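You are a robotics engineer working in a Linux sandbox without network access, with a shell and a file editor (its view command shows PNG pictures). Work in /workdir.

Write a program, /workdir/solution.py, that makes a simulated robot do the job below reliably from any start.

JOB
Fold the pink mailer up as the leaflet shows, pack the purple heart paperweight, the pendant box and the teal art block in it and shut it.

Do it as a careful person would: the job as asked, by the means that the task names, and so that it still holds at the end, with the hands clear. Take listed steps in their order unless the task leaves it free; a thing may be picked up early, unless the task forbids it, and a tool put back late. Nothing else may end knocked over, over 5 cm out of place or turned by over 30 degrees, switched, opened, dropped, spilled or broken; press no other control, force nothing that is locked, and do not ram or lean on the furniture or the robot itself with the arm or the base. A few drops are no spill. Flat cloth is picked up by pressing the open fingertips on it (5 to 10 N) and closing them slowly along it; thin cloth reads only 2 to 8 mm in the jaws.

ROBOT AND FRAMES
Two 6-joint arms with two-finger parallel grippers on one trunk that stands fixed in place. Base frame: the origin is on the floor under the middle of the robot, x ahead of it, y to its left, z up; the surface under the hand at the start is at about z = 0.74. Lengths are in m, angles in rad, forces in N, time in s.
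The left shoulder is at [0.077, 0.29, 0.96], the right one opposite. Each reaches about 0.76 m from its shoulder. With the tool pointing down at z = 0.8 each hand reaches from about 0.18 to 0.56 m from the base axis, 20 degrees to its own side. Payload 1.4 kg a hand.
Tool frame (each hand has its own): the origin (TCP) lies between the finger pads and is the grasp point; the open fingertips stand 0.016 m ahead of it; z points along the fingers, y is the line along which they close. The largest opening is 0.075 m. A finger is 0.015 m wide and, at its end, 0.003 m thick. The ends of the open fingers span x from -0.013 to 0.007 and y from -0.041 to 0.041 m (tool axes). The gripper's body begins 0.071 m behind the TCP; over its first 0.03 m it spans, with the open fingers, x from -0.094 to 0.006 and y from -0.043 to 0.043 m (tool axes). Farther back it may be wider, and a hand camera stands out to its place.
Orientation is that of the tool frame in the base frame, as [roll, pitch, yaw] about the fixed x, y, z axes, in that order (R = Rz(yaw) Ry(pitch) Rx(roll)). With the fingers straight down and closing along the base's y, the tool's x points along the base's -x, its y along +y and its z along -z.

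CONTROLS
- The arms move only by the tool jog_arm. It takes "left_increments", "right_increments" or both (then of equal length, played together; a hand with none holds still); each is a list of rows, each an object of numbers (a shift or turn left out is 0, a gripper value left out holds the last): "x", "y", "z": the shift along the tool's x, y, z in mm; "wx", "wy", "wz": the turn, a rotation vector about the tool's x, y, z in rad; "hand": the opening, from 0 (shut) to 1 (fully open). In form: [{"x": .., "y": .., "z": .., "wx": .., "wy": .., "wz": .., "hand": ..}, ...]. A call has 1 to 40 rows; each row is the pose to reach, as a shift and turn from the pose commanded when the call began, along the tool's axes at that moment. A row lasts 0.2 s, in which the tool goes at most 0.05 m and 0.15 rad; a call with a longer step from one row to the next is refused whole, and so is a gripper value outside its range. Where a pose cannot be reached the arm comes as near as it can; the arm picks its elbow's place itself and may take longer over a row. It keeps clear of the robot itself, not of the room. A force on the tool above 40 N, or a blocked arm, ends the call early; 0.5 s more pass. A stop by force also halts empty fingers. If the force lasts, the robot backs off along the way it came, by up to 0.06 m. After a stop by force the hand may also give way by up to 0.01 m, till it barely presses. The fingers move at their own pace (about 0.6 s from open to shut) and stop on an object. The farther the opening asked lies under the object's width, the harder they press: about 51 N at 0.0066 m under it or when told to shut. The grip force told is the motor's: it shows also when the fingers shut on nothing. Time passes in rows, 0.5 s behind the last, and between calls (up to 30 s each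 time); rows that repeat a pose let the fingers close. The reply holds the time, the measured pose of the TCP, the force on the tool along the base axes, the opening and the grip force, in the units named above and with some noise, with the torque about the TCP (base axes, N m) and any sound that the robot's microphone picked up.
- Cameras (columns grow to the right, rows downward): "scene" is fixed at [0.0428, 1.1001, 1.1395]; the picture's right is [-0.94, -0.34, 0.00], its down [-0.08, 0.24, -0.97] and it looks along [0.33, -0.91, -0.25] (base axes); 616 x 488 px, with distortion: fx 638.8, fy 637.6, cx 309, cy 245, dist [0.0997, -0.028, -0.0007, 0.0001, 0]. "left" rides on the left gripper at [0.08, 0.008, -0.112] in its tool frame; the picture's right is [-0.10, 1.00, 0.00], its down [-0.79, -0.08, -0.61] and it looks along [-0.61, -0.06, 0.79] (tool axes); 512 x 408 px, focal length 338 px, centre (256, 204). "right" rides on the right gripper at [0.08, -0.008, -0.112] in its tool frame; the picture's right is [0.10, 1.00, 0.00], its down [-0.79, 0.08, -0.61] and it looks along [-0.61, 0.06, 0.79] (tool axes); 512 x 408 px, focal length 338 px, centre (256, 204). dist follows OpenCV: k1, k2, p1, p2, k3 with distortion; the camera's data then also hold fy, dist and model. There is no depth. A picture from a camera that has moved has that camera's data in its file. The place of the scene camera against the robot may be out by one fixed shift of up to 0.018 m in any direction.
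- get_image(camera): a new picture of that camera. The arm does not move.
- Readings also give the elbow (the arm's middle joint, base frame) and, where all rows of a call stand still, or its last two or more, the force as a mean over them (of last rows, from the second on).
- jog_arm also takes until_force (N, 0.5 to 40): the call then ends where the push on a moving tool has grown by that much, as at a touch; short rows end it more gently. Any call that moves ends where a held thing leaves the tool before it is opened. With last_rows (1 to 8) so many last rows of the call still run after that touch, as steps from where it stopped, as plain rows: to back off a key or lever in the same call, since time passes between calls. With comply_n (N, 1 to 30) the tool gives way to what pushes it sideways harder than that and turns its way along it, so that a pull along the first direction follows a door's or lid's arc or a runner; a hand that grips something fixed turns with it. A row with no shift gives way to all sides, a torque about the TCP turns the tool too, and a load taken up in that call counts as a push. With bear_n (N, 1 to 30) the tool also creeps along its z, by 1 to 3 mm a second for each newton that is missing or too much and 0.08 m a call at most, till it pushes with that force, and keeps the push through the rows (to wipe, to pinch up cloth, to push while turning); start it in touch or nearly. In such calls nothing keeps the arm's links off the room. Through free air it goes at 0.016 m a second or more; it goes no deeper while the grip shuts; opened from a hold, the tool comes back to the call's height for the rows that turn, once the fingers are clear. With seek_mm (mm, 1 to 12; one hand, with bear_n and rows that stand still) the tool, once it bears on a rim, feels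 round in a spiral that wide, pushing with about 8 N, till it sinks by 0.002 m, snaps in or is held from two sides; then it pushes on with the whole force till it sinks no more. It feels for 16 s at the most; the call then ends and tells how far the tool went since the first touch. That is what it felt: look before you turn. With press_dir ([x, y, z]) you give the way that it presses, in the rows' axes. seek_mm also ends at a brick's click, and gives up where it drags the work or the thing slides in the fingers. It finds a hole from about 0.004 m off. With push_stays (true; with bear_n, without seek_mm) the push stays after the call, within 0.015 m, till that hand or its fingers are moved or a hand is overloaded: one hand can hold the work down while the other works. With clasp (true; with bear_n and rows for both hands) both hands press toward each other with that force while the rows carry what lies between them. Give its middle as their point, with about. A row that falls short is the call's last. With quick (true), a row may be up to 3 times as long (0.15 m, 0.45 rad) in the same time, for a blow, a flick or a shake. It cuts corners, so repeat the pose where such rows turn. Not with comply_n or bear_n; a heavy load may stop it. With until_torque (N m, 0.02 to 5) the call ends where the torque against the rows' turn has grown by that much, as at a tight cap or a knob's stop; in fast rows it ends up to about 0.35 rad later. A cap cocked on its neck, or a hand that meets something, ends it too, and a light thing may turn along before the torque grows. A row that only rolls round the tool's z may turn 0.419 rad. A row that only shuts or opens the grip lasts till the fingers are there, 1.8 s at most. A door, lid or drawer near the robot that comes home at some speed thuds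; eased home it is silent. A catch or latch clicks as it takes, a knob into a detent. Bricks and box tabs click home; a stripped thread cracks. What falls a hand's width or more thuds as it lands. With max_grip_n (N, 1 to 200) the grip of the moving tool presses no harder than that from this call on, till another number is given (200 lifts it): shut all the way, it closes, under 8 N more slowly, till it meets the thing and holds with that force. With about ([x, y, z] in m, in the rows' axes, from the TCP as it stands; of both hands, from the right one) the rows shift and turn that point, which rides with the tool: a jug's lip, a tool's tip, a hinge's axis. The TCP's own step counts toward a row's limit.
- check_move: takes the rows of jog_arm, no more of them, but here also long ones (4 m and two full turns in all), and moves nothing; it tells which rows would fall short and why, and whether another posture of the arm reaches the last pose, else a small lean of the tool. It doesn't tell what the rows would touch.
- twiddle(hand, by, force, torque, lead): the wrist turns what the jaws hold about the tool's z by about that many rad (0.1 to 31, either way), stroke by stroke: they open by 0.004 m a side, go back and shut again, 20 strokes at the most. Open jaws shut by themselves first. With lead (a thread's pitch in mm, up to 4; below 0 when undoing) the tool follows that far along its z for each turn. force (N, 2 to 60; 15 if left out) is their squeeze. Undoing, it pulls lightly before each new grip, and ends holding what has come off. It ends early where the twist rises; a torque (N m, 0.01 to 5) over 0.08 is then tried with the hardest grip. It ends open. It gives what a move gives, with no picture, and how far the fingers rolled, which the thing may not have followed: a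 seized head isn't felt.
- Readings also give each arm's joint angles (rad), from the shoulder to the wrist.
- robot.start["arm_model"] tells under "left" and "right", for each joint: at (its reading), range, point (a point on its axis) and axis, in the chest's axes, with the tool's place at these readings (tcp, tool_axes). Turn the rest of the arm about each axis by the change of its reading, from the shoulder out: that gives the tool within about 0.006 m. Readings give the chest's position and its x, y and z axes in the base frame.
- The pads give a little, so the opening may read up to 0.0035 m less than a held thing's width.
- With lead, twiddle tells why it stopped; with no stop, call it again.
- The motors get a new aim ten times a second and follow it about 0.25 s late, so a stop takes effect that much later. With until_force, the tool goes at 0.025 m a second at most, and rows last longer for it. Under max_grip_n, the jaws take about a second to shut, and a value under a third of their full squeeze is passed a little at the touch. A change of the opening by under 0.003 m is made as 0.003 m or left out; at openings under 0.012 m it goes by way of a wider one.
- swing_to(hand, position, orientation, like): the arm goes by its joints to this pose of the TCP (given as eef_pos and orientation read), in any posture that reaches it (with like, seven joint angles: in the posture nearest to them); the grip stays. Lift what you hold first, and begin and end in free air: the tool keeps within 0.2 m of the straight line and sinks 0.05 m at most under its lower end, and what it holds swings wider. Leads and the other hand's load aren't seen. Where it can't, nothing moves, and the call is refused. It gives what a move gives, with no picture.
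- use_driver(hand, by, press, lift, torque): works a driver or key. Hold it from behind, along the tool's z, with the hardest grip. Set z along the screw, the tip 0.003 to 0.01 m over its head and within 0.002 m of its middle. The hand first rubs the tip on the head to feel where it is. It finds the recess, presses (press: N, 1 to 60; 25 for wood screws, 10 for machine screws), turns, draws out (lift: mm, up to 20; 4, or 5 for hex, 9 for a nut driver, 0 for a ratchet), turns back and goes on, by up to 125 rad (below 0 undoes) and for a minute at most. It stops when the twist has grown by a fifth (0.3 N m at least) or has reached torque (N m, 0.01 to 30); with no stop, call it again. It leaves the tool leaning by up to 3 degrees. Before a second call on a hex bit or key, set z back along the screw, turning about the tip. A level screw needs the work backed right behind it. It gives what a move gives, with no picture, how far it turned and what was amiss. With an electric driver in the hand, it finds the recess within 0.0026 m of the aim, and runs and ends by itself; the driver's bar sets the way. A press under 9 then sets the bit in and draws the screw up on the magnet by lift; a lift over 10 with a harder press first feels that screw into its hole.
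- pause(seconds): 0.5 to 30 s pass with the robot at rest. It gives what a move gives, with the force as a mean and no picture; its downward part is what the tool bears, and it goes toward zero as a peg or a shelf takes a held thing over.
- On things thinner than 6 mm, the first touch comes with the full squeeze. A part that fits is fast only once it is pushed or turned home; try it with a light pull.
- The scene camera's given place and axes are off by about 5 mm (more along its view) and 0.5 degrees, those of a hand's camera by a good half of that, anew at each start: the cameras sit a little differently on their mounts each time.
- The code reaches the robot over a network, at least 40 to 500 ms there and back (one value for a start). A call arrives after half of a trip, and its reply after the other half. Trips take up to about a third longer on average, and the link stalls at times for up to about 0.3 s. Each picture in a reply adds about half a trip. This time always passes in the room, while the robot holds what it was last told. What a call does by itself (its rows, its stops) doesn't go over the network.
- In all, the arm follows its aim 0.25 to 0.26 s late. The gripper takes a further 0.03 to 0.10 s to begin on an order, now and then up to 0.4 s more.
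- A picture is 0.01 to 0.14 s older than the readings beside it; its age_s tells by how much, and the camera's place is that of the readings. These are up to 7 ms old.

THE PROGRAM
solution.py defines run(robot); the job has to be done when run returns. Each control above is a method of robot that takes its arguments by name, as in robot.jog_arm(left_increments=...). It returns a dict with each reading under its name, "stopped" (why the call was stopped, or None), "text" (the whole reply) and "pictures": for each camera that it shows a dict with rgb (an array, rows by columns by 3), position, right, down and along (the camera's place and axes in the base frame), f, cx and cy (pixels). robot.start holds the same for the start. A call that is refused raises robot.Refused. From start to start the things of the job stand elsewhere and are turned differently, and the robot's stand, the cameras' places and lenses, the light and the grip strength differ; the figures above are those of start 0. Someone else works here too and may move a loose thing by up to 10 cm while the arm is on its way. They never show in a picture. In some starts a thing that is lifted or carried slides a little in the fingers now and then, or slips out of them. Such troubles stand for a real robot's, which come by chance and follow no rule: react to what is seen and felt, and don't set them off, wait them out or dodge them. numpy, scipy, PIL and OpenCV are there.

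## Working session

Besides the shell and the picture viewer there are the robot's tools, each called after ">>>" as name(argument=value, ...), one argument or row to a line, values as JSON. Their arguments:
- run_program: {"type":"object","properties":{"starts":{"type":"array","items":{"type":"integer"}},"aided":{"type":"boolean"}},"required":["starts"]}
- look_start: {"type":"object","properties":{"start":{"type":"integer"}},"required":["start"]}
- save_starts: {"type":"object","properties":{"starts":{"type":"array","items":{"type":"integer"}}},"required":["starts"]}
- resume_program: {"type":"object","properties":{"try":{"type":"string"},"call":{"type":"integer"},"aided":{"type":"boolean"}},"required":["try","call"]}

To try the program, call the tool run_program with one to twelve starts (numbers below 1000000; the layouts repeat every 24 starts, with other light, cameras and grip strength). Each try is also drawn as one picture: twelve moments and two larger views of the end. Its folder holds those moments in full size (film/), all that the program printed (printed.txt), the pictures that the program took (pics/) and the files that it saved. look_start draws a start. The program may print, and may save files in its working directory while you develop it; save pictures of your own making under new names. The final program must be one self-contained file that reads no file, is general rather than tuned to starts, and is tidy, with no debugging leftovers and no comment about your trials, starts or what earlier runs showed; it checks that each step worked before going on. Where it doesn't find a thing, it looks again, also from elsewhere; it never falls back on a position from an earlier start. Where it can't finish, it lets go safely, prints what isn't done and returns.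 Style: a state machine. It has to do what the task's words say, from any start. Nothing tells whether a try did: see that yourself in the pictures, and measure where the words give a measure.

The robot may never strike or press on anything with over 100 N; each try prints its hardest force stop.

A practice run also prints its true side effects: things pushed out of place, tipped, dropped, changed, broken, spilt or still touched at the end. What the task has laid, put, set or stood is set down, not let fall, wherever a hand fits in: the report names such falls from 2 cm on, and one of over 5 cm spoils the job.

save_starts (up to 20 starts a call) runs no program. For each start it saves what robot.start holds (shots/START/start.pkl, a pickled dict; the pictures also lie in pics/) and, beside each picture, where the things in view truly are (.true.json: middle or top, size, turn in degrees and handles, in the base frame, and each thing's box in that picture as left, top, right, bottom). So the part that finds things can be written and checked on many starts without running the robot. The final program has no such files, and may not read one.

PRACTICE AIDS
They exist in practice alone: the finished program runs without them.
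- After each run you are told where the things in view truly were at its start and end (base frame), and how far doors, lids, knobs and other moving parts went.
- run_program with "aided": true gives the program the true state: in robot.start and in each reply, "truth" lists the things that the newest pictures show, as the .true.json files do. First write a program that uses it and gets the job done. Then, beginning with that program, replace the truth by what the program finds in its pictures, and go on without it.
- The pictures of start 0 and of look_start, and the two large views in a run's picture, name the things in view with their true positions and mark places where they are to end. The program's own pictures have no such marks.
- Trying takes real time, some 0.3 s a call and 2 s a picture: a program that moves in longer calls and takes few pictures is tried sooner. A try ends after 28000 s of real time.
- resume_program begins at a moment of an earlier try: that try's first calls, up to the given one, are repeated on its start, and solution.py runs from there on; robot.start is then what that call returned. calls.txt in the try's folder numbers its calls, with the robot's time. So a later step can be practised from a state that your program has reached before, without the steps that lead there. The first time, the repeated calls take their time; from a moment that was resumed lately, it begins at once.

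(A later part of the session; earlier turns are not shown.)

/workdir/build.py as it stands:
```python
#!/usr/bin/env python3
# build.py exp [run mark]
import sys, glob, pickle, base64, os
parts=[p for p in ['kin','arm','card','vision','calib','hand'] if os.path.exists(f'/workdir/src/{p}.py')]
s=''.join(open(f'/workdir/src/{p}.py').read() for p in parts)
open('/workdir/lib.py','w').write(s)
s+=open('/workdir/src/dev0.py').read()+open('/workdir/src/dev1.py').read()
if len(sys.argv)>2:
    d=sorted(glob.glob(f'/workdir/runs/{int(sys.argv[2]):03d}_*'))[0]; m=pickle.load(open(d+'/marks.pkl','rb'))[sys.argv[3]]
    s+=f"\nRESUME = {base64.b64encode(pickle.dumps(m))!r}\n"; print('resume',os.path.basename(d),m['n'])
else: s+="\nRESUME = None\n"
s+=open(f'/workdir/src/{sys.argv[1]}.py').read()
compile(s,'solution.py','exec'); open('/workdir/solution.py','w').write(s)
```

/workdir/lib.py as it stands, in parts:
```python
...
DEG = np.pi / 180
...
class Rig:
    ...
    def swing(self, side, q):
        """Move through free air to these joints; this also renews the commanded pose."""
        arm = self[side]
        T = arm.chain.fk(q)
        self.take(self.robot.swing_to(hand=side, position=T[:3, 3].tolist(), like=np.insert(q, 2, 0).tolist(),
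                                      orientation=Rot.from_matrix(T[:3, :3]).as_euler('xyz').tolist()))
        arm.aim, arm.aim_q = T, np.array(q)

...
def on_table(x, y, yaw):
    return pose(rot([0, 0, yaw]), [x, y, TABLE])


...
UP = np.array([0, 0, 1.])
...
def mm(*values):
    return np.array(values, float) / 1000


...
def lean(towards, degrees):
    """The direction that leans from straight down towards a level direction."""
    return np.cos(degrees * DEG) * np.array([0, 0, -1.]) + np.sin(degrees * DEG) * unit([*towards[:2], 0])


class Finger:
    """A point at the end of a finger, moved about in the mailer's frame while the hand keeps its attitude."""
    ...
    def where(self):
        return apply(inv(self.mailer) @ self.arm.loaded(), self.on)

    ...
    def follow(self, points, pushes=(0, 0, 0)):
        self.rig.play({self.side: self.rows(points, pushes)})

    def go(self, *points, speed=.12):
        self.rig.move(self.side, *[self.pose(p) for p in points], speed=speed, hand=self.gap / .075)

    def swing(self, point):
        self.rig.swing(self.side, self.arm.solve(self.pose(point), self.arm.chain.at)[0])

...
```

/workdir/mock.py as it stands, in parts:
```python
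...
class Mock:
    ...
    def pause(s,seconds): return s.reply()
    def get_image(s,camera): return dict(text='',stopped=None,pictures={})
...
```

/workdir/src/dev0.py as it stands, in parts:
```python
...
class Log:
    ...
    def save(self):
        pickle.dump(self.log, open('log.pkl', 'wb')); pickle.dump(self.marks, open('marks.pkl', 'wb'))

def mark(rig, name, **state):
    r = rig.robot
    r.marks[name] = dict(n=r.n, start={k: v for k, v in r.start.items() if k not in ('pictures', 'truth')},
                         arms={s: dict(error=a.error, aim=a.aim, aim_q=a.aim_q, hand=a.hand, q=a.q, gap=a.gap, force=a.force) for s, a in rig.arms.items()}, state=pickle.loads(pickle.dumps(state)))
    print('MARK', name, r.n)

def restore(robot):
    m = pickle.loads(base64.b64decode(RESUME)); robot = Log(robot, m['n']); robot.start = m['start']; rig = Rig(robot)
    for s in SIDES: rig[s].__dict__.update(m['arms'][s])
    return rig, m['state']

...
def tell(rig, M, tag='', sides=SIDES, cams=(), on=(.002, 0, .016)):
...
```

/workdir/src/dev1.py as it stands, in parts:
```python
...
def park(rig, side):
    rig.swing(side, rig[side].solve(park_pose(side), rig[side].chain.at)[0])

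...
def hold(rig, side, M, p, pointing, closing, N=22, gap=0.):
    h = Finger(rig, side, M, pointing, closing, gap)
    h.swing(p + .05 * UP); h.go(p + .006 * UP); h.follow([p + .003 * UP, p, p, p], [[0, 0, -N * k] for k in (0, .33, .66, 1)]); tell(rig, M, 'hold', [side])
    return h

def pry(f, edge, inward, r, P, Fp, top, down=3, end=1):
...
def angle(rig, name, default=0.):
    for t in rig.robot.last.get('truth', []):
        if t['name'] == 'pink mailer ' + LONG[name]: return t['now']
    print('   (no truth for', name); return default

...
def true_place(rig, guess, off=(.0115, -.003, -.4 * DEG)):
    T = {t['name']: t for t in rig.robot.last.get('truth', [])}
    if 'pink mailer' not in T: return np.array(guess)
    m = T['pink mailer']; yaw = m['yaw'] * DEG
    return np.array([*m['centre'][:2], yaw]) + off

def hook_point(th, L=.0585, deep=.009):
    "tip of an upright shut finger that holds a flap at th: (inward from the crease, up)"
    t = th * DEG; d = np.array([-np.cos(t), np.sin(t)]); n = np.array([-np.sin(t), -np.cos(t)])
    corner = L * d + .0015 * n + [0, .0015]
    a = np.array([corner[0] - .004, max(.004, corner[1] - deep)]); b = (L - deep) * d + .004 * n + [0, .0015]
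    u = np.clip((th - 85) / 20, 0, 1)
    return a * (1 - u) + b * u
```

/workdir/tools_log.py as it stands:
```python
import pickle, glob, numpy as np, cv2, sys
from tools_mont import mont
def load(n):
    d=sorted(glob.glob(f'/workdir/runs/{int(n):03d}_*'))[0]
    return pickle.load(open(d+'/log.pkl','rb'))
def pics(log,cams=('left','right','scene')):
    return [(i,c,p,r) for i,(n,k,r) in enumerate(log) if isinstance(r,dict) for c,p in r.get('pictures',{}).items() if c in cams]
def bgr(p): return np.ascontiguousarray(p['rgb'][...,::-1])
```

>>> resume_program(
  try="027_start0",
  call=115,
  aided=true,
)

```text
start 0: the program ran to its end; ended at 243 s after 39 calls; force stops 0; side effects: mailer is still touched; picture: runs/028_start0/film.png
truly, at the start (base frame, m): pink mailer middle [0.405, -0.06, 0.741], turned -68.0 degrees; purple heart paperweight middle [0.484, 0.293, 0.748], turned 101.0 degrees; pink mailer inside top [0.408, -0.058, 0.743], turned -68.0 degrees; pendant box middle [0.691, 0.121, 0.748], turned 87.0 degrees; teal art block middle [0.436, -0.408, 0.748], turned 35.0 degrees; pink mailer front wall middle [0.33, -0.089, 0.741], turned to 0.0 degrees (shut 90.0, open 0.0); pink mailer right front ear middle [0.371, -0.189, 0.741], turned to -0.0 degrees (shut 90.0, open 0.0); pink mailer left inner wall middle [0.337, 0.109, 0.741], turned to -0.0 degrees (shut 90.0, open 0.0); pink mailer left wall top middle [0.349, 0.08, 0.741], turned to -0.0 degrees (shut 90.0, open 0.0); pink mailer left outer wall middle [0.361, 0.05, 0.741], turned to -0.0 degrees (shut 90.0, open 0.0); pink mailer left front ear middle [0.291, 0.011, 0.741], turned to -0.0 degrees (shut 90.0, open 0.0); pink mailer right outer wall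 middle [0.448, -0.169, 0.741], turned to -0.0 degrees (shut 90.0, open 0.0); pink mailer right wall top middle [0.46, -0.199, 0.741], turned to -0.0 degrees (shut 90.0, open 0.0); pink mailer left back ear middle [0.438, 0.069, 0.741], turned to 0.0 degrees (shut 90.0, open 0.0); pink mailer right inner wall middle [0.472, -0.228, 0.741], turned to -0.0 degrees (shut 90.0, open 0.0); pink mailer back wall middle [0.479, -0.03, 0.741], turned to -0.0 degrees (shut 90.0, open 0.0)
truly, at the end (base frame, m): pink mailer middle [0.421, -0.003, 0.741], turned -90.0 degrees; purple heart paperweight middle [0.484, 0.293, 0.748], turned 101.0 degrees; pink mailer inside top [0.425, -0.003, 0.743], turned -90.0 degrees; pendant box middle [0.691, 0.121, 0.748], turned 87.0 degrees; teal art block middle [0.436, -0.408, 0.748], turned 35.0 degrees; pink mailer right outer wall middle [0.422, -0.12, 0.742], turned to 0.7 degrees (shut 90.0, open 0.0); pink mailer right front ear middle [0.343, -0.111, 0.743], turned to 0.2 degrees (shut 90.0, open 0.0); pink mailer right wall top middle [0.422, -0.153, 0.742], turned to 0.1 degrees (shut 90.0, open 0.0); pink mailer front wall middle [0.341, -0.003, 0.743], turned to 2.6 degrees (shut 90.0, open 0.0); pink mailer right back ear middle [0.484, -0.11, 0.767], turned to -1.1 degrees (shut 90.0, open 0.0); pink mailer left front ear middle [0.342, 0.104, 0.743], turned to 0.0 degrees (shut 90.0, open 0.0); pink mailer right inner wall middle [0.422, -0.184, 0.743], turned to -0.0 degrees (shut 90.0, open 0.0); pink mailer back wall middle [0.483, -0.003, 0.769], turned to 68.5 degrees (shut 90.0, open 0.0); pink mailer left outer wall middle [0.421, 0.115, 0.742], turned to 0.3 degrees (shut 90.0, open 0.0); pink mailer right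 lid wing middle [0.512, -0.101, 0.842], turned to 0.0 degrees (shut 90.0, open 0.0); pink mailer left wall top middle [0.42, 0.147, 0.742], turned to 0.4 degrees (shut 90.0, open 0.0)
truly, parts that move: pink mailer front wall turns from 90 (shut) to 0 (open) degrees: 0 at the start, 0 to 3.8 on the way, 2.6 at the end; pink mailer right front ear turns from 90 (shut) to 0 (open) degrees: -0 at the start, -0 to 0.3 on the way, 0.2 at the end; pink mailer left inner wall turns from 90 (shut) to 0 (open) degrees: -0 at the start, -0 to -0 on the way, -0 at the end; pink mailer left wall top turns from 90 (shut) to 0 (open) degrees: -0 at the start, -0 to 0.5 on the way, 0.4 at the end; pink mailer left outer wall turns from 90 (shut) to 0 (open) degrees: -0 at the start, -0 to 0.4 on the way, 0.3 at the end; pink mailer left front ear turns from 90 (shut) to 0 (open) degrees: -0 at the start, -0 to -0 on the way, 0 at the end; pink mailer right outer wall turns from 90 (shut) to 0 (open) degrees: -0 at the start, -0 to 0.8 on the way, 0.7 at the end; pink mailer right wall top turns from 90 (shut) to 0 (open) degrees: -0 at the start, -0 to 0.2 on the way, 0.1 at the end
[430.5  -7.  -89.4]
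119 hold  r:[ 68.9 -24.4   3.3] d[-42.   -5.5  41.9] P[  2.3   0.9 -19.4] g0.0 B=69 F=1 lid=1 beR=-1 M=[419, -4, 741],-88,t0
MARK hold 119
123 preload  l:[ -47.2 -108.1    1.3] d[ -9.7 -28.2  -6.7] P[ 0.5  5.8 -3.2] g45.8 B=69 F=1 beR=-1 M=[420, -4, 741],-89,t0
125 lifted  l:[-39.1 -75.3  32.7] d[-1.8 -4.9 -3. ] P[-0.2  0.4  2.1] g45.1 B=68 F=3 beR=-1 oR=1 M=[421, -4, 741],-90,t0
127 released  l:[-39.3 -98.1  34.2] d[-0.2  2.1  1.6] P[ 0.2 -0.2 -1.3] g45.1 B=68 F=3 beR=-1 oR=1 M=[421, -4, 741],-90,t0
MARK pried 127
131 top 60 [-45.  -86.   42.4]  l:[-40.5 -75.1  45.2] d[ 0.3  0.  -0. ] P[-0. -0.  0.] g0.6 B=68 F=3 lid=1 beR=-1 oR=1 M=[421, -4, 741],-90,t0
133    back 14.950000000000003  l:[ -44.4 -111.7    8.8] d[-0.4  0.7  2.4] P[ 0.2  0.  -2.4] g0.6 B=68 F=3 lid=1 beR=-1 oR=1 M=[421, -4, 741],-90,t0
135 top 90 [-45.  -56.6  51. ]  l:[-41.3 -43.4  54.7] d[-0.2  0.9  1.6] P[ 0.1 -0.1 -0.6] g0.6 B=68 F=3 beL=-1 beR=-1 oR=1 M=[421, -4, 741],-90,t0
137    back 31.450000000000003  l:[ -43.5 -105.8   22.6] d[0.5 0.4 0.6] P[-0.1  0.  -0.8] g0.6 B=68 F=3 beR=-1 oR=1 M=[421, -4, 741],-90,t0
140 top 90 [-45.  -56.6  51. ]  l:[-40.4 -44.7  54.1] d[ 0.7 -0.4  0.9] P[-0.1 -0.   0.1] g0.6 B=68 F=3 beL=-1 beR=-1 oR=1 M=[421, -3, 741],-90,t0
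142    back 31.450000000000003  l:[ -44.  -105.6   22.7] d[0.  0.6 0.8] P[-0.   0.  -0.9] g0.6 B=68 F=3 beR=-1 oR=1 M=[421, -3, 741],-90,t0
144 top 120 [-45.  -30.2  46.4]  l:[-42.  -19.8  48.4] d[-0.   0.1  1.2] P[ 0.2 -0.2 -0.2] g0.6 B=68 F=3 beL=-1 beR=-1 oR=1 M=[421, -3, 741],-90,t0
146    back 47.95  l:[-44.2 -96.4  34.3] d[-0.2 -0.6 -0.9] P[-0.   0.1  0.3] g0.6 B=68 F=3 beR=-1 oR=1 M=[421, -3, 741],-90,t0
148 top 150 [-45.  -10.6  29.7]  l:[-43.9  -6.3  29.6] d[-0.6 -1.   0.9] P[ 0.3  0.1 -0.6] g0.6 B=68 F=3 beL=-1 beR=-1 oR=1 M=[421, -3, 741],-90,t0
150    back 64.45  l:[-44.3 -82.3  43.5] d[-0.3 -0.3 -1.3] P[-0.1 -0.   1.2] g0.6 B=68 F=3 beR=-1 oR=1 M=[421, -3, 741],-90,t0
152 top 172 [-45.   -3.   12.4]  l:[-45.1  -1.8  11.5] d[-0.5  0.8  1.3] P[ 0.3 -0.2 -0.5] g0.6 B=68 F=3 beL=-1 beR=-1 oR=1 M=[421, -3, 741],-90,t0
154    back 76.55000000000001  l:[-45.  -70.9  47.8] d[-1.  -0.4 -1.4] P[0.  0.  1.1] g0.6 B=68 F=3 beR=-1 oR=1 M=[421, -3, 741],-90,t0
MARK front 154
```

```bash
cd /workdir && cat > src/e8.py <<'EOF'

def run(robot):
    rig, st = restore(robot); place = st['place']
    try:
        rig.robot.get_image(camera='scene'); place = true_place(rig, place); print(place * [1e3, 1e3, 1 / DEG])
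        M = on_table(*place)
        hold(rig, 'right', M, mm(50, -20, 3), lean(-X, 40), -X, 26); mark(rig, 'hold', place=place)
        for attempt in range(3):
            f = Finger(rig, 'left', M, [.1, .105, -1], [0, 1, .105], .045, (.0035, -.0225, .016))
            f.swing(mm(-35, -114, 50))
            pry(f, mm(-35, -110), Y, .058, 10, 2, 30)
            f.go(f.where() + mm(0, -25, 0)); tell(rig, M, 'released', ['left'], ['left'], on=f.on)
            if angle(rig, 'F', 10) > 7: break
        mark(rig, 'pried', place=place)
        f = Finger(rig, 'left', M, [.2, 0, -1], Y, 0)
        def at(th): p = hook_point(th); return np.array([-.045, -.0515 + p[0], p[1]])
        def normal(th): return np.array([0, np.sin(th * DEG), np.cos(th * DEG)])
        f.go(mm(-45, -125, 20)); f.go(at(10) - .005 * Y, speed=.05); last = 10
        for top, wait in ((60, 0), (90, 0), (90, 15), (120, 0), (150, 0), (172, 0), (172, 10)):
            ths = np.linspace(last, top, int((top - last) / 7) + 2)
            f.follow([at(t) for t in ths] + [at(top)], [2.5 * normal(max(t, 55)) for t in ths] + [2.5 * normal(top)])
            if wait: rig.robot.pause(seconds=wait)
            tell(rig, M, f'top {top}', ['left'], ['scene'])
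            last = .55 * (top - 11) - 12
            f.follow([at(t) for t in np.linspace(top, last, int((top - last) / 7) + 2)]); tell(rig, M, f'   back {last:.0f}', [], ['left'])
        mark(rig, 'front', place=place)
    finally:
        rig.robot.save()
EOF
./py build.py e8 27 B && ./py mock.py | grep -E '!|Err|Fail'
```

```text
resume 027_start0 115
```

>>> resume_program(
  try="027_start0",
  call=115,
  aided=true,
)

```text
start 0: the program ran to its end; ended at 273 s after 52 calls; force stops 0; side effects: mailer is still touched; mailer right back ear is still touched; picture: runs/029_start0/film.png
truly, at the start (base frame, m): pink mailer middle [0.405, -0.06, 0.741], turned -68.0 degrees; purple heart paperweight middle [0.484, 0.293, 0.748], turned 101.0 degrees; pink mailer inside top [0.408, -0.058, 0.743], turned -68.0 degrees; pendant box middle [0.691, 0.121, 0.748], turned 87.0 degrees; teal art block middle [0.436, -0.408, 0.748], turned 35.0 degrees; pink mailer front wall middle [0.33, -0.089, 0.741], turned to 0.0 degrees (shut 90.0, open 0.0); pink mailer right front ear middle [0.371, -0.189, 0.741], turned to -0.0 degrees (shut 90.0, open 0.0); pink mailer left inner wall middle [0.337, 0.109, 0.741], turned to -0.0 degrees (shut 90.0, open 0.0); pink mailer left wall top middle [0.349, 0.08, 0.741], turned to -0.0 degrees (shut 90.0, open 0.0); pink mailer left outer wall middle [0.361, 0.05, 0.741], turned to -0.0 degrees (shut 90.0, open 0.0); pink mailer left front ear middle [0.291, 0.011, 0.741], turned to -0.0 degrees (shut 90.0, open 0.0); pink mailer right outer wall middle [0.448, -0.169, 0.741], turned to -0.0 degrees (shut 90.0, open 0.0); pink mailer right wall top middle [0.46, -0.199, 0.741], turned to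 -0.0 degrees (shut 90.0, open 0.0); pink mailer left back ear middle [0.438, 0.069, 0.741], turned to 0.0 degrees (shut 90.0, open 0.0); pink mailer right inner wall middle [0.472, -0.228, 0.741], turned to -0.0 degrees (shut 90.0, open 0.0); pink mailer back wall middle [0.479, -0.03, 0.741], turned to -0.0 degrees (shut 90.0, open 0.0)
truly, at the end (base frame, m): pink mailer middle [0.422, -0.002, 0.741], turned -90.0 degrees; purple heart paperweight middle [0.484, 0.293, 0.748], turned 101.0 degrees; pink mailer inside top [0.426, -0.002, 0.743], turned -90.0 degrees; pendant box middle [0.691, 0.121, 0.748], turned 87.0 degrees; teal art block middle [0.436, -0.408, 0.748], turned 35.0 degrees; pink mailer right outer wall middle [0.422, -0.12, 0.742], turned to 0.2 degrees (shut 90.0, open 0.0); pink mailer front wall middle [0.342, -0.002, 0.747], turned to 12.0 degrees (shut 90.0, open 0.0); pink mailer right front ear middle [0.343, -0.11, 0.747], turned to 0.2 degrees (shut 90.0, open 0.0); pink mailer left front ear middle [0.343, 0.105, 0.747], turned to 0.2 degrees (shut 90.0, open 0.0); pink mailer right wall top middle [0.422, -0.152, 0.742], turned to 0.1 degrees (shut 90.0, open 0.0); pink mailer right back ear middle [0.49, -0.11, 0.764], turned to -2.2 degrees (shut 90.0, open 0.0); pink mailer back wall middle [0.49, -0.003, 0.766], turned to 56.0 degrees (shut 90.0, open 0.0); pink mailer right inner wall middle [0.422, -0.184, 0.742], turned to -0.0 degrees (shut 90.0, open 0.0); pink mailer left outer wall middle [0.422, 0.115, 0.742], turned to 0.5 degrees (shut 90.0, open 0.0); pink mailer left wall top middle [0.422, 0.147, 0.742], turned to 0.4 degrees (shut 90.0, open 0.0); pink mailer right lid wing middle [0.534, -0.101, 0.831], turned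 to -0.2 degrees (shut 90.0, open 0.0)
truly, parts that move: pink mailer front wall turns from 90 (shut) to 0 (open) degrees: 0 at the start, 0 to 30.3 on the way, 12 at the end; pink mailer right front ear turns from 90 (shut) to 0 (open) degrees: -0 at the start, -0 to 0.3 on the way, 0.2 at the end; pink mailer left inner wall turns from 90 (shut) to 0 (open) degrees: -0 at the start, -0 to -0 on the way, -0 at the end; pink mailer left wall top turns from 90 (shut) to 0 (open) degrees: -0 at the start, -0 to 0.5 on the way, 0.4 at the end; pink mailer left outer wall turns from 90 (shut) to 0 (open) degrees: -0 at the start, -0 to 0.6 on the way, 0.5 at the end; pink mailer left front ear turns from 90 (shut) to 0 (open) degrees: -0 at the start, -0 to 0.2 on the way, 0.2 at the end; pink mailer right outer wall turns from 90 (shut) to 0 (open) degrees: -0 at the start, -0 to 0.2 on the way, 0.2 at the end; pink mailer right wall top turns from 90 (shut) to 0 (open) degrees: -0 at the start, -0 to 0.2 on the way, 0.1 at the end
[430.5  -7.  -89.4]
119 hold  r:[ 49.6 -21.4   1.6] d[-47.5  -1.1  49.3] P[  2.8   0.5 -20.6] g0.0 B=58 F=1 lid=1 beR=-2 M=[418, -3, 741],-88,t0
MARK hold 119
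123 preload  l:[ -35.5 -109.     1.1] d[-12.3 -41.3 -10.3] P[ 0.1  8.7 -3. ] g46.0 B=57 F=1 beR=-2 M=[419, -3, 741],-89,t0
125 lifted  l:[-26.1 -68.8  33.2] d[-1.8 -7.7 -3.3] P[-0.1  1.7  0.1] g45.1 B=56 F=4 beR=-2 M=[421, -3, 741],-90,t0
127 released  l:[-26.5 -92.2  34.8] d[-0.3  1.6  1.8] P[ 0.1 -0.2 -0.9] g45.1 B=56 F=4 beR=-2 M=[421, -3, 741],-90,t0
131 preload  l:[ -35.5 -105.3    2.7] d[-12.2 -37.7  -8.7] P[ 0.2  8.2 -4.1] g46.0 B=56 F=5 beR=-2 M=[421, -3, 741],-90,t0
133 lifted  l:[-35.9 -97.2  27.1] d[-11.5 -35.6 -12.1] P[0.4 6.6 1.6] g46.0 B=56 F=30 beR=-2 M=[422, -3, 741],-90,t0
135 released  l:[ -37.5 -121.7   26.5] d[-1.5  0.5 -0.5] P[ 0.3 -0.4  1.2] g45.1 B=56 F=10 beR=-2 M=[422, -3, 741],-90,t0
MARK pried 135
139 top 60  l:[-39.1 -75.7  45.1] d[ 1.7 -0.6 -0.2] P[-0.5  0.2  0.5] g0.6 B=56 F=12 beR=-2 M=[422, -3, 741],-90,t0
141    back 15  B=56 F=12 beR=-2 M=[422, -3, 741],-90,t0
143 top 90  l:[-40.4 -44.8  53.6] d[ 0.7 -0.6  0.4] P[-0.2  0.2 -0.2] g0.6 B=56 F=12 beL=-1 beR=-2 M=[422, -3, 741],-90,t0
145    back 31  B=56 F=12 beR=-2 M=[422, -3, 741],-90,t0
148 top 90  l:[-41.6 -43.9  53.9] d[-0.6  0.4  0.7] P[ 0.2 -0.  -0.7] g0.6 B=56 F=12 beL=-1 beR=-2 M=[422, -3, 741],-90,t0
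150    back 31  B=56 F=12 beR=-2 M=[422, -3, 741],-90,t0
152 top 120  l:[-42.6 -19.9  48.7] d[-0.6 -0.   1.5] P[ 0.2 -0.1 -0.2] g0.6 B=56 F=12 beL=-1 beR=-2 M=[422, -3, 741],-90,t0
154    back 48  B=56 F=12 beR=-2 M=[422, -3, 741],-90,t0
156 top 150  l:[-44.   -5.5  29.4] d[-0.6 -0.2  0.7] P[ 0.1 -0.1  0.4] g0.6 B=56 F=12 beL=-1 beR=-2 M=[422, -3, 741],-90,t0
158    back 64  B=56 F=12 beR=-2 M=[422, -3, 741],-90,t0
160 top 172  l:[-45.4  -2.   11. ] d[-0.8  0.6  0.7] P[ 0.3 -0.1 -0.7] g0.6 B=56 F=12 beL=-1 beR=-2 M=[422, -3, 741],-90,t0
162    back 77  B=56 F=12 beR=-2 M=[422, -3, 741],-90,t0
165 top 172  l:[-45.6  -2.6  11.5] d[-1.  -0.   1.3] P[ 0.3 -0.  -0.9] g0.6 B=56 F=12 beL=-1 beR=-2 M=[422, -3, 741],-90,t0
167    back 77  B=56 F=12 beR=-2 M=[422, -2, 741],-90,t0
MARK front 167
```

```bash
cd /workdir && cat >> src/dev1.py <<'EOF'

def raise_flap(f, edge, inward, r, P, th0, top, Fp=2.5):
    "pad against the lifted edge, tip on the table"
    e = np.array([edge[0], edge[1], 0]); crease = e + r * inward
    def at(th): return crease - r * np.cos(th * DEG) * inward + (r * np.sin(th * DEG) - r * np.sin(th0 * DEG) + .002) * UP
    f.go(at(th0) - .008 * inward + .02 * UP, at(th0) - .008 * inward)
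    t0 = inward * np.cos(th0 * DEG) - UP * np.sin(th0 * DEG)
    f.follow([at(th0)] * 4, [P * k * t0 for k in (0, .5, 1, 1)])
    ths = np.linspace(th0, top, int((top - th0) / 6) + 2)[1:]; aa = ths[:, None] * DEG
    t, n = inward * np.cos(aa) - UP * np.sin(aa), inward * np.sin(aa) + UP * np.cos(aa)
    f.follow([at(th) for th in ths], P * t * np.clip((65 - ths[:, None]) / 35, 0, 1) + Fp * n)
    tell(f.rig, f.mailer, 'raised', [f.side], [f.side], on=f.on)
EOF
cat > src/e8.py <<'EOF'

def run(robot):
    rig, st = restore(robot); place = st['place']
    try:
        M = on_table(*place)
        f = Finger(rig, 'left', M, [.1, .105, -1], [0, 1, .105], .045, (.0035, -.0225, .016))
        raise_flap(f, mm(-35, -107), Y, .058, 8, 10, 88)
        f.go(f.where() + mm(0, -45, -8)); f.go(f.where() + mm(0, -10, 40)); tell(rig, M, 'released', ['left'], ['left'], on=f.on)
        f = Finger(rig, 'left', M, [.2, .1, -1], Y, 0)
        def at(th): p = hook_point(th); return np.array([-.040, -.0485 + p[0], p[1]])
        def normal(th): return np.array([0, np.sin(th * DEG), np.cos(th * DEG)])
        f.go(mm(-40, -125, 70)); f.go(mm(-40, -125, 25)); f.go(at(35), speed=.05); last = 35
        for top, wait in ((90, 0), (90, 15), (120, 0), (150, 0), (172, 0), (172, 10)):
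            ths = np.linspace(last, top, int((top - last) / 7) + 2)
            f.follow([at(t) for t in ths] + [at(top)], [2.5 * normal(max(t, 55)) for t in ths] + [2.5 * normal(top)])
            if wait: rig.robot.pause(seconds=wait)
            tell(rig, M, f'top {top}', ['left'], ['scene'])
            last = .55 * (top - 11) - 12
            f.follow([at(t) for t in np.linspace(top, last, int((top - last) / 7) + 2)]); tell(rig, M, f'   back {last:.0f}', [], ['left'])
        mark(rig, 'front', place=place)
    finally:
        rig.robot.save()
EOF
./py build.py e8 29 pried && ./py mock.py | grep -E '!|Err|Fail'
```

```text
resume 029_start0 135
```

>>> resume_program(
  try="029_start0",
  call=135,
  aided=true,
)

```text
start 0: the program ran to its end; ended at 276 s after 36 calls; force stops 0; side effects: mailer is still touched; mailer right back ear is still touched; picture: runs/030_start0/film.png
truly, at the start (base frame, m): pink mailer middle [0.405, -0.06, 0.741], turned -68.0 degrees; purple heart paperweight middle [0.484, 0.293, 0.748], turned 101.0 degrees; pink mailer inside top [0.408, -0.058, 0.743], turned -68.0 degrees; pendant box middle [0.691, 0.121, 0.748], turned 87.0 degrees; teal art block middle [0.436, -0.408, 0.748], turned 35.0 degrees; pink mailer front wall middle [0.33, -0.089, 0.741], turned to 0.0 degrees (shut 90.0, open 0.0); pink mailer right front ear middle [0.371, -0.189, 0.741], turned to -0.0 degrees (shut 90.0, open 0.0); pink mailer left inner wall middle [0.337, 0.109, 0.741], turned to -0.0 degrees (shut 90.0, open 0.0); pink mailer left wall top middle [0.349, 0.08, 0.741], turned to -0.0 degrees (shut 90.0, open 0.0); pink mailer left outer wall middle [0.361, 0.05, 0.741], turned to -0.0 degrees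 (shut 90.0, open 0.0); pink mailer left front ear middle [0.291, 0.011, 0.741], turned to -0.0 degrees (shut 90.0, open 0.0); pink mailer right outer wall middle [0.448, -0.169, 0.741], turned to -0.0 degrees (shut 90.0, open 0.0); pink mailer right wall top middle [0.46, -0.199, 0.741], turned to -0.0 degrees (shut 90.0, open 0.0); pink mailer left back ear middle [0.438, 0.069, 0.741], turned to 0.0 degrees (shut 90.0, open 0.0); pink mailer right inner wall middle [0.472, -0.228, 0.741], turned to -0.0 degrees (shut 90.0, open 0.0); pink mailer back wall middle [0.479, -0.03, 0.741], turned to -0.0 degrees (shut 90.0, open 0.0)
truly, at the end (base frame, m): pink mailer middle [0.425, -0.003, 0.741], turned -92.0 degrees; purple heart paperweight middle [0.484, 0.293, 0.748], turned 101.0 degrees; pink mailer inside top [0.429, -0.003, 0.743], turned -92.0 degrees; pendant box middle [0.691, 0.121, 0.748], turned 87.0 degrees; teal art block middle [0.436, -0.408, 0.748], turned 35.0 degrees; pink mailer front wall middle [0.365, -0.001, 0.769], turned to 71.6 degrees (shut 90.0, open 0.0); pink mailer right outer wall middle [0.422, -0.12, 0.742], turned to 0.2 degrees (shut 90.0, open 0.0); pink mailer right front ear middle [0.362, -0.108, 0.768], turned to 0.2 degrees (shut 90.0, open 0.0); pink mailer left front ear middle [0.369, 0.106, 0.768], turned to 0.2 degrees (shut 90.0, open 0.0); pink mailer right wall top middle [0.421, -0.153, 0.742], turned to 0.1 degrees (shut 90.0, open 0.0); pink mailer right back ear middle [0.49, -0.112, 0.764], turned to -2.2 degrees (shut 90.0, open 0.0); pink mailer back wall middle [0.494, -0.005, 0.765], turned to 54.7 degrees (shut 90.0, open 0.0); pink mailer right inner wall middle [0.42, -0.184, 0.742], turned to -0.0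 degrees (shut 90.0, open 0.0); pink mailer left outer wall middle [0.429, 0.115, 0.742], turned to 0.7 degrees (shut 90.0, open 0.0); pink mailer right lid wing middle [0.536, -0.105, 0.83], turned to -0.2 degrees (shut 90.0, open 0.0); pink mailer left wall top middle [0.43, 0.147, 0.742], turned to 0.3 degrees (shut 90.0, open 0.0)
truly, parts that move: pink mailer front wall turns from 90 (shut) to 0 (open) degrees: 0 at the start, 0 to 121.2 on the way, 71.6 at the end; pink mailer right front ear turns from 90 (shut) to 0 (open) degrees: -0 at the start, -0 to 0.3 on the way, 0.2 at the end; pink mailer left inner wall turns from 90 (shut) to 0 (open) degrees: -0 at the start, -0 to -0 on the way, -0 at the end; pink mailer left wall top turns from 90 (shut) to 0 (open) degrees: -0 at the start, -0 to 0.5 on the way, 0.3 at the end; pink mailer left outer wall turns from 90 (shut) to 0 (open) degrees: -0 at the start, -0 to 0.7 on the way, 0.7 at the end; pink mailer left front ear turns from 90 (shut) to 0 (open) degrees: -0 at the start, -0 to 0.2 on the way, 0.2 at the end; pink mailer right outer wall turns from 90 (shut) to 0 (open) degrees: -0 at the start, -0 to 0.2 on the way, 0.2 at the end; pink mailer right wall top turns from 90 (shut) to 0 (open) degrees: -0 at the start, -0 to 0.2 on the way, 0.1 at the end
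139 raised  l:[-34.7 -59.6  53.4] d[ -2.6 -20.2   0. ] P[-0.4  4.3 -3.8] g45.6 B=56 F=78 beL=-1 beR=-2 M=[422, -3, 741],-90,t0
142 released  l:[ -34.1 -117.5   81.3] d[ 0.2 -0.8 -2.7] P[-0.1 -0.1  2.8] g45.1 B=56 F=38 beR=-2 M=[423, -3, 741],-90,t0
147 top 90  l:[-37.5 -55.2  52.9] d[ -1.4 -13.5  -1.3] P[-0.2  2.9 -2. ] g0.2 B=56 F=86 beR=-2 M=[423, -3, 741],-90,t0
149    back 31  B=56 F=43 beR=-2 M=[423, -3, 741],-90,t0
152 top 90  l:[-36.9 -53.2  52.8] d[ -0.8 -11.5  -1.4] P[-0.3  2.2 -0.7] g0.2 B=56 F=88 beR=-2 M=[423, -3, 741],-90,t0
154    back 31  B=56 F=51 beR=-2 M=[423, -3, 741],-90,t0
156 top 120  l:[-36.3 -27.3  48.8] d[ 0.9 -9.6  1. ] P[-0.5  2.3 -2.5] g0.4 B=56 F=116 beL=-1 beR=-2 M=[423, -3, 741],-90,t0
158    back 48  B=56 F=60 beR=-2 M=[423, -3, 741],-90,t0
160 top 150  l:[-39.8 -30.3  35.7] d[ -1.1 -26.9   6.7] P[ -0.2   5.9 -11.4] g0.0 B=56 F=121 beL=-1 beR=-2 M=[423, -3, 741],-90,t0
162    back 64  B=56 F=67 beR=-2 M=[423, -3, 741],-90,t0
164 top 172  l:[-43.1 -42.1  17.1] d[ -3.2 -41.4   6.9] P[ -0.5   7.8 -12.8] g0.0 B=56 F=121 beL=-1 beR=-2 M=[423, -3, 741],-91,t0
166    back 77  B=55 F=71 oL=1 beR=-2 M=[424, -3, 741],-91,t0
169 top 172  l:[-44.2 -38.7  18.7] d[ -4.3 -37.9   8.5] P[ -0.1   7.3 -14. ] g0.0 B=55 F=121 beL=-1 oL=1 beR=-2 M=[425, -3, 741],-92,t0
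171    back 77  B=55 F=72 oL=1 beR=-2 M=[425, -3, 741],-92,t0
MARK front 171
```

```bash
cd /workdir && ls runs/030_start0/pics | tail -14 && cat show.py && ./py show.py 30 scene 150 175 1 1.0 2
```

```text
200_left.json
200_left.png
202_scene.json
202_scene.png
204_left.json
204_left.png
206_scene.json
206_scene.png
208_left.json
208_left.png
212_scene.json
212_scene.png
214_left.json
214_left.png
# show.py run cam[,cam] [first last step] [scale cols]
from tools_log import *
L=load(sys.argv[1]); cams=sys.argv[2].split(','); a=[float(x) for x in sys.argv[3:]]+[0,9999,1,.75,4][len(sys.argv)-3:]
P=[p for p in pics(L,cams) if a[0]<=p[3].get('n',0)<=a[1] and p[0]>0][::int(a[2])]
mont([bgr(p[2]) for p in P],int(a[4]),'tmp/m1.png',a[3],[f"{p[3].get('n')} {L[p[0]][1].get('tag','')}" for p in P]); print(len(P))
5
```

View /workdir/tmp/m1.png

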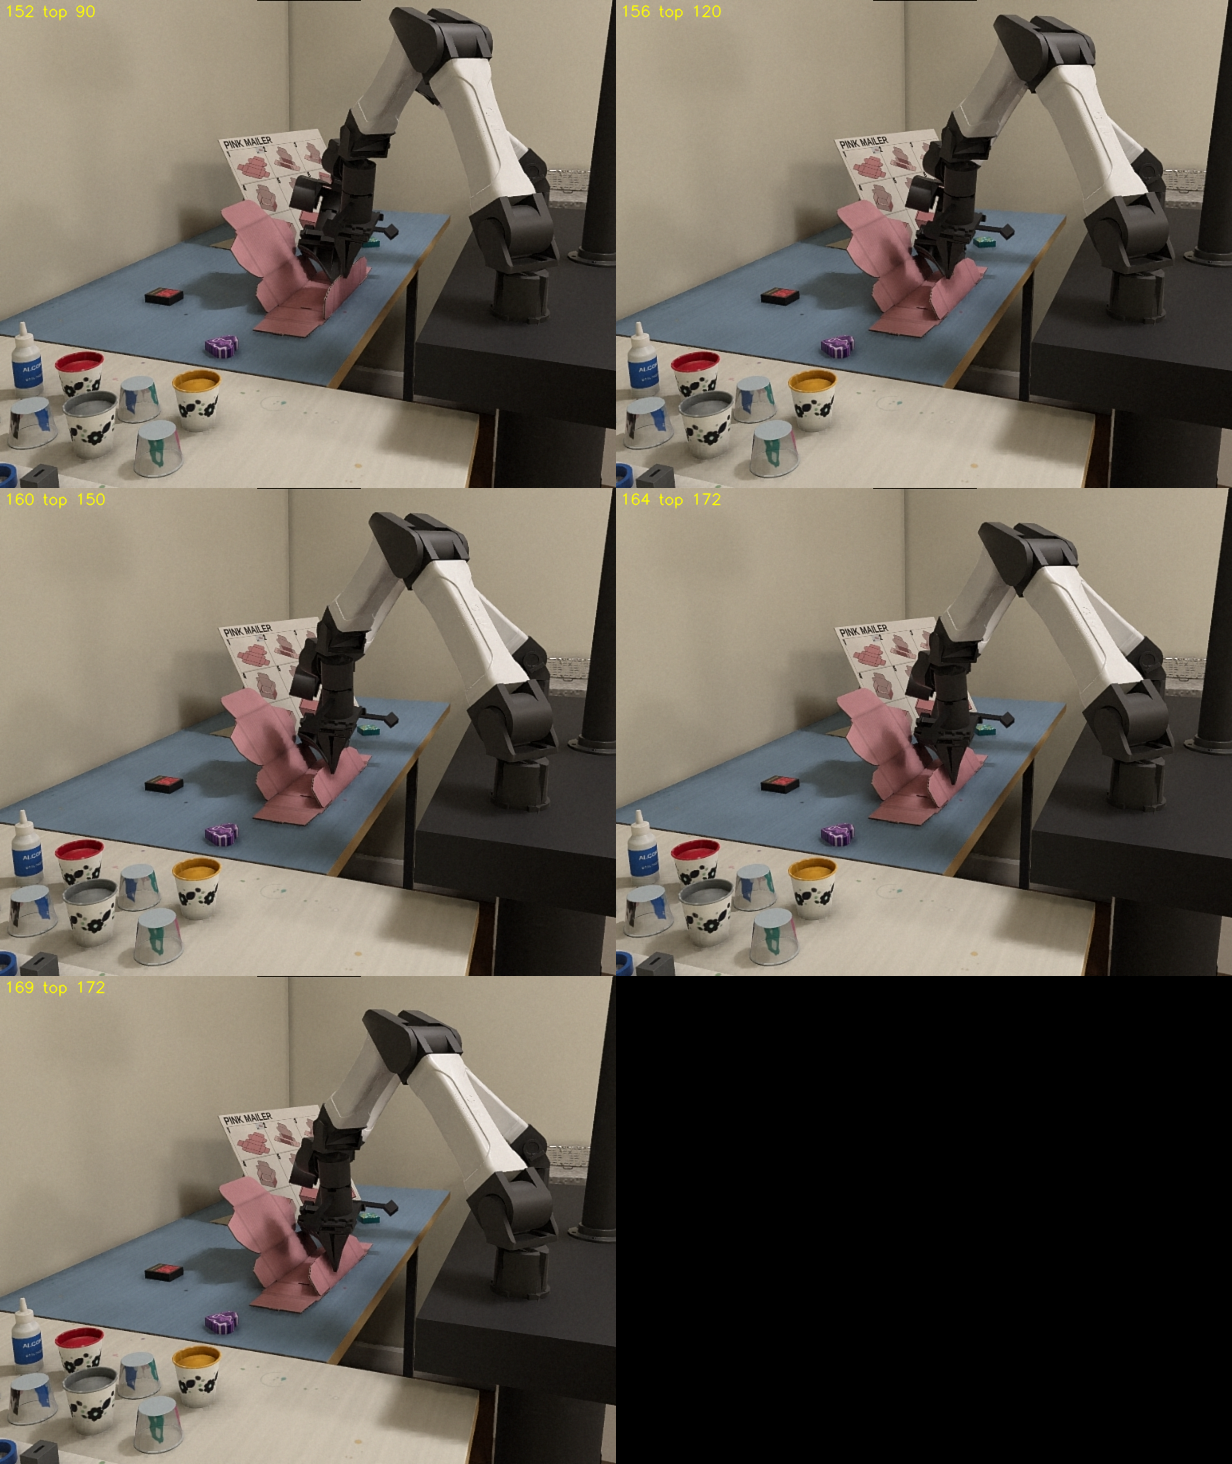

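```bash
cd /workdir && cat > src/e9.py <<'EOF'

def run(robot):
    rig, st = restore(robot); place = st['place']
    try:
        h = Finger(rig, 'right', on_table(*place), lean(-X, 40), -X)
        h.follow([mm(50, -20, 3)] * 2); h.go(mm(60, -10, 120)); park(rig, 'right')
        rig.robot.get_image(camera='scene'); place = true_place(rig, place); print(place * [1e3, 1e3, 1 / DEG])
        M = on_table(*place); mark(rig, 'free', place=place)
        f = Finger(rig, 'left', M, [.2, .1, -1], Y, 0)
        def at(th): p = hook_point(th, deep=.012); return np.array([-.030, -.0515 + p[0], p[1]])
        def normal(th): return np.array([0, np.sin(th * DEG), np.cos(th * DEG)])
        last = 60; f.go(at(last))
        for top, wait in ((150, 0), (172, 0), (172, 10)):
            ths = np.linspace(last, top, int((top - last) / 7) + 2)
            f.follow([at(t) for t in ths] + [at(top)], [2. * normal(max(t, 55)) for t in ths] + [2 * normal(top)])
            if wait: rig.robot.pause(seconds=wait)
            tell(rig, M, f'top {top}', ['left'], ['scene'])
            f.follow([at(t) for t in np.linspace(top, last, int((top - last) / 7) + 2)]); tell(rig, M, f'   back {last:.0f}', [], ['left'])
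        rig.robot.pause(seconds=20); tell(rig, M, 'later', [], ['left'])
        mark(rig, 'front', place=place)
    finally:
        rig.robot.save()
EOF
./py build.py e9 30 front && ./py mock.py | grep -E '!|Err|Fail'
```

```text
resume 030_start0 171
```

>>> resume_program(
  try="030_start0",
  call=171,
  aided=true,
)

```text
start 0: the program ran to its end; ended at 342 s after 20 calls; force stops 0; side effects: none; picture: runs/031_start0/film.png
truly, at the start (base frame, m): pink mailer middle [0.405, -0.06, 0.741], turned -68.0 degrees; purple heart paperweight middle [0.484, 0.293, 0.748], turned 101.0 degrees; pink mailer inside top [0.408, -0.058, 0.743], turned -68.0 degrees; pendant box middle [0.691, 0.121, 0.748], turned 87.0 degrees; teal art block middle [0.436, -0.408, 0.748], turned 35.0 degrees; pink mailer front wall middle [0.33, -0.089, 0.741], turned to 0.0 degrees (shut 90.0, open 0.0); pink mailer right front ear middle [0.371, -0.189, 0.741], turned to -0.0 degrees (shut 90.0, open 0.0); pink mailer left inner wall middle [0.337, 0.109, 0.741], turned to -0.0 degrees (shut 90.0, open 0.0); pink mailer left wall top middle [0.349, 0.08, 0.741], turned to -0.0 degrees (shut 90.0, open 0.0); pink mailer left outer wall middle [0.361, 0.05, 0.741], turned to -0.0 degrees (shut 90.0, open 0.0); pink mailer left front ear middle [0.291, 0.011, 0.741], turned to -0.0 degrees (shut 90.0, open 0.0); pink mailer right outer wall middle [0.448, -0.169, 0.741], turned to -0.0 degrees (shut 90.0, open 0.0); pink mailer right wall top middle [0.46, -0.199, 0.741], turned to -0.0 degrees (shut 90.0, open 0.0); pink mailer left back ear middle [0.438, 0.069, 0.741], turned to 0.0 degrees (shut 90.0, open 0.0); pink mailer right inner wall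 middle [0.472, -0.228, 0.741], turned to -0.0 degrees (shut 90.0, open 0.0); pink mailer back wall middle [0.479, -0.03, 0.741], turned to -0.0 degrees (shut 90.0, open 0.0)
truly, at the end (base frame, m): pink mailer middle [0.495, -0.01, 0.741], turned -98.0 degrees; purple heart paperweight middle [0.484, 0.293, 0.748], turned 101.0 degrees; pink mailer inside top [0.499, -0.011, 0.743], turned -98.0 degrees; pendant box middle [0.691, 0.121, 0.748], turned 87.0 degrees; teal art block middle [0.436, -0.408, 0.748], turned 35.0 degrees; pink mailer front wall middle [0.435, -0.002, 0.769], turned to 71.6 degrees (shut 90.0, open 0.0); pink mailer left front ear middle [0.45, 0.104, 0.768], turned to 0.2 degrees (shut 90.0, open 0.0); pink mailer right front ear middle [0.42, -0.108, 0.768], turned to 0.2 degrees (shut 90.0, open 0.0); pink mailer left outer wall middle [0.511, 0.106, 0.742], turned to 0.3 degrees (shut 90.0, open 0.0); pink mailer left wall top middle [0.516, 0.138, 0.742], turned to 0.3 degrees (shut 90.0, open 0.0); pink mailer right outer wall middle [0.478, -0.127, 0.742], turned to 0.1 degrees (shut 90.0, open 0.0); pink mailer back wall middle [0.561, -0.02, 0.766], turned to 57.8 degrees (shut 90.0, open 0.0); pink mailer left inner wall middle [0.521, 0.169, 0.742], turned to -0.0 degrees (shut 90.0, open 0.0); pink mailer right wall top middle [0.473, -0.159, 0.742], turned to 0.1 degrees (shut 90.0, open 0.0); pink mailer left back ear middle [0.576, 0.086, 0.765], turned to -1.1 degrees (shut 90.0, open 0.0); pink mailer right inner wall middle [0.469, -0.19, 0.742], turned to -0.0 degrees (shut 90.0, open 0.0)
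truly, parts that move: pink mailer front wall turns from 90 (shut) to 0 (open) degrees: 0 at the start, 0 to 121.2 on the way, 71.6 at the end; pink mailer right front ear turns from 90 (shut) to 0 (open) degrees: -0 at the start, -0 to 0.3 on the way, 0.2 at the end; pink mailer left inner wall turns from 90 (shut) to 0 (open) degrees: -0 at the start, -0 to -0 on the way, -0 at the end; pink mailer left wall top turns from 90 (shut) to 0 (open) degrees: -0 at the start, -0 to 0.4 on the way, 0.3 at the end; pink mailer left outer wall turns from 90 (shut) to 0 (open) degrees: -0 at the start, -0 to 0.7 on the way, 0.3 at the end; pink mailer left front ear turns from 90 (shut) to 0 (open) degrees: -0 at the start, -0 to 0.2 on the way, 0.2 at the end; pink mailer right outer wall turns from 90 (shut) to 0 (open) degrees: -0 at the start, -0 to 0.2 on the way, 0.1 at the end; pink mailer right wall top turns from 90 (shut) to 0 (open) degrees: -0 at the start, -0 to 0.2 on the way, 0.1 at the end
[435.5  -6.  -92.4]
MARK free 175
178 top 150  l:[-29.5 -11.1  28.6] d[-0.8 -1.4  0.9] P[ 0.1  0.4 -0.7] g0.6 B=57 F=73 beL=-1 M=[485, -10, 741],-98,t0
180    back 60  B=57 F=72 beL=-1 beR=-1 M=[485, -10, 741],-98,t0
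182 top 172  l:[-30.1  -7.3  10.9] d[-0.4 -0.8  0.7] P[ 0.1  0.2 -0.7] g0.6 B=58 F=72 beL=-1 beR=-1 M=[494, -10, 741],-98,t0
184    back 60  B=58 F=72 beL=-1 beR=-1 M=[494, -11, 741],-98,t0
187 top 172  l:[-29.9  -6.5  12.5] d[-0.2  0.   2.3] P[ 0.2  0.2 -1.5] g0.6 B=58 F=72 beL=-1 beR=-1 M=[495, -10, 741],-98,t0
189    back 60  B=58 F=72 beL=-1 M=[495, -10, 741],-98,t0
191 later  B=58 F=72 beL=-1 M=[495, -10, 741],-98,t0
MARK front 191
```

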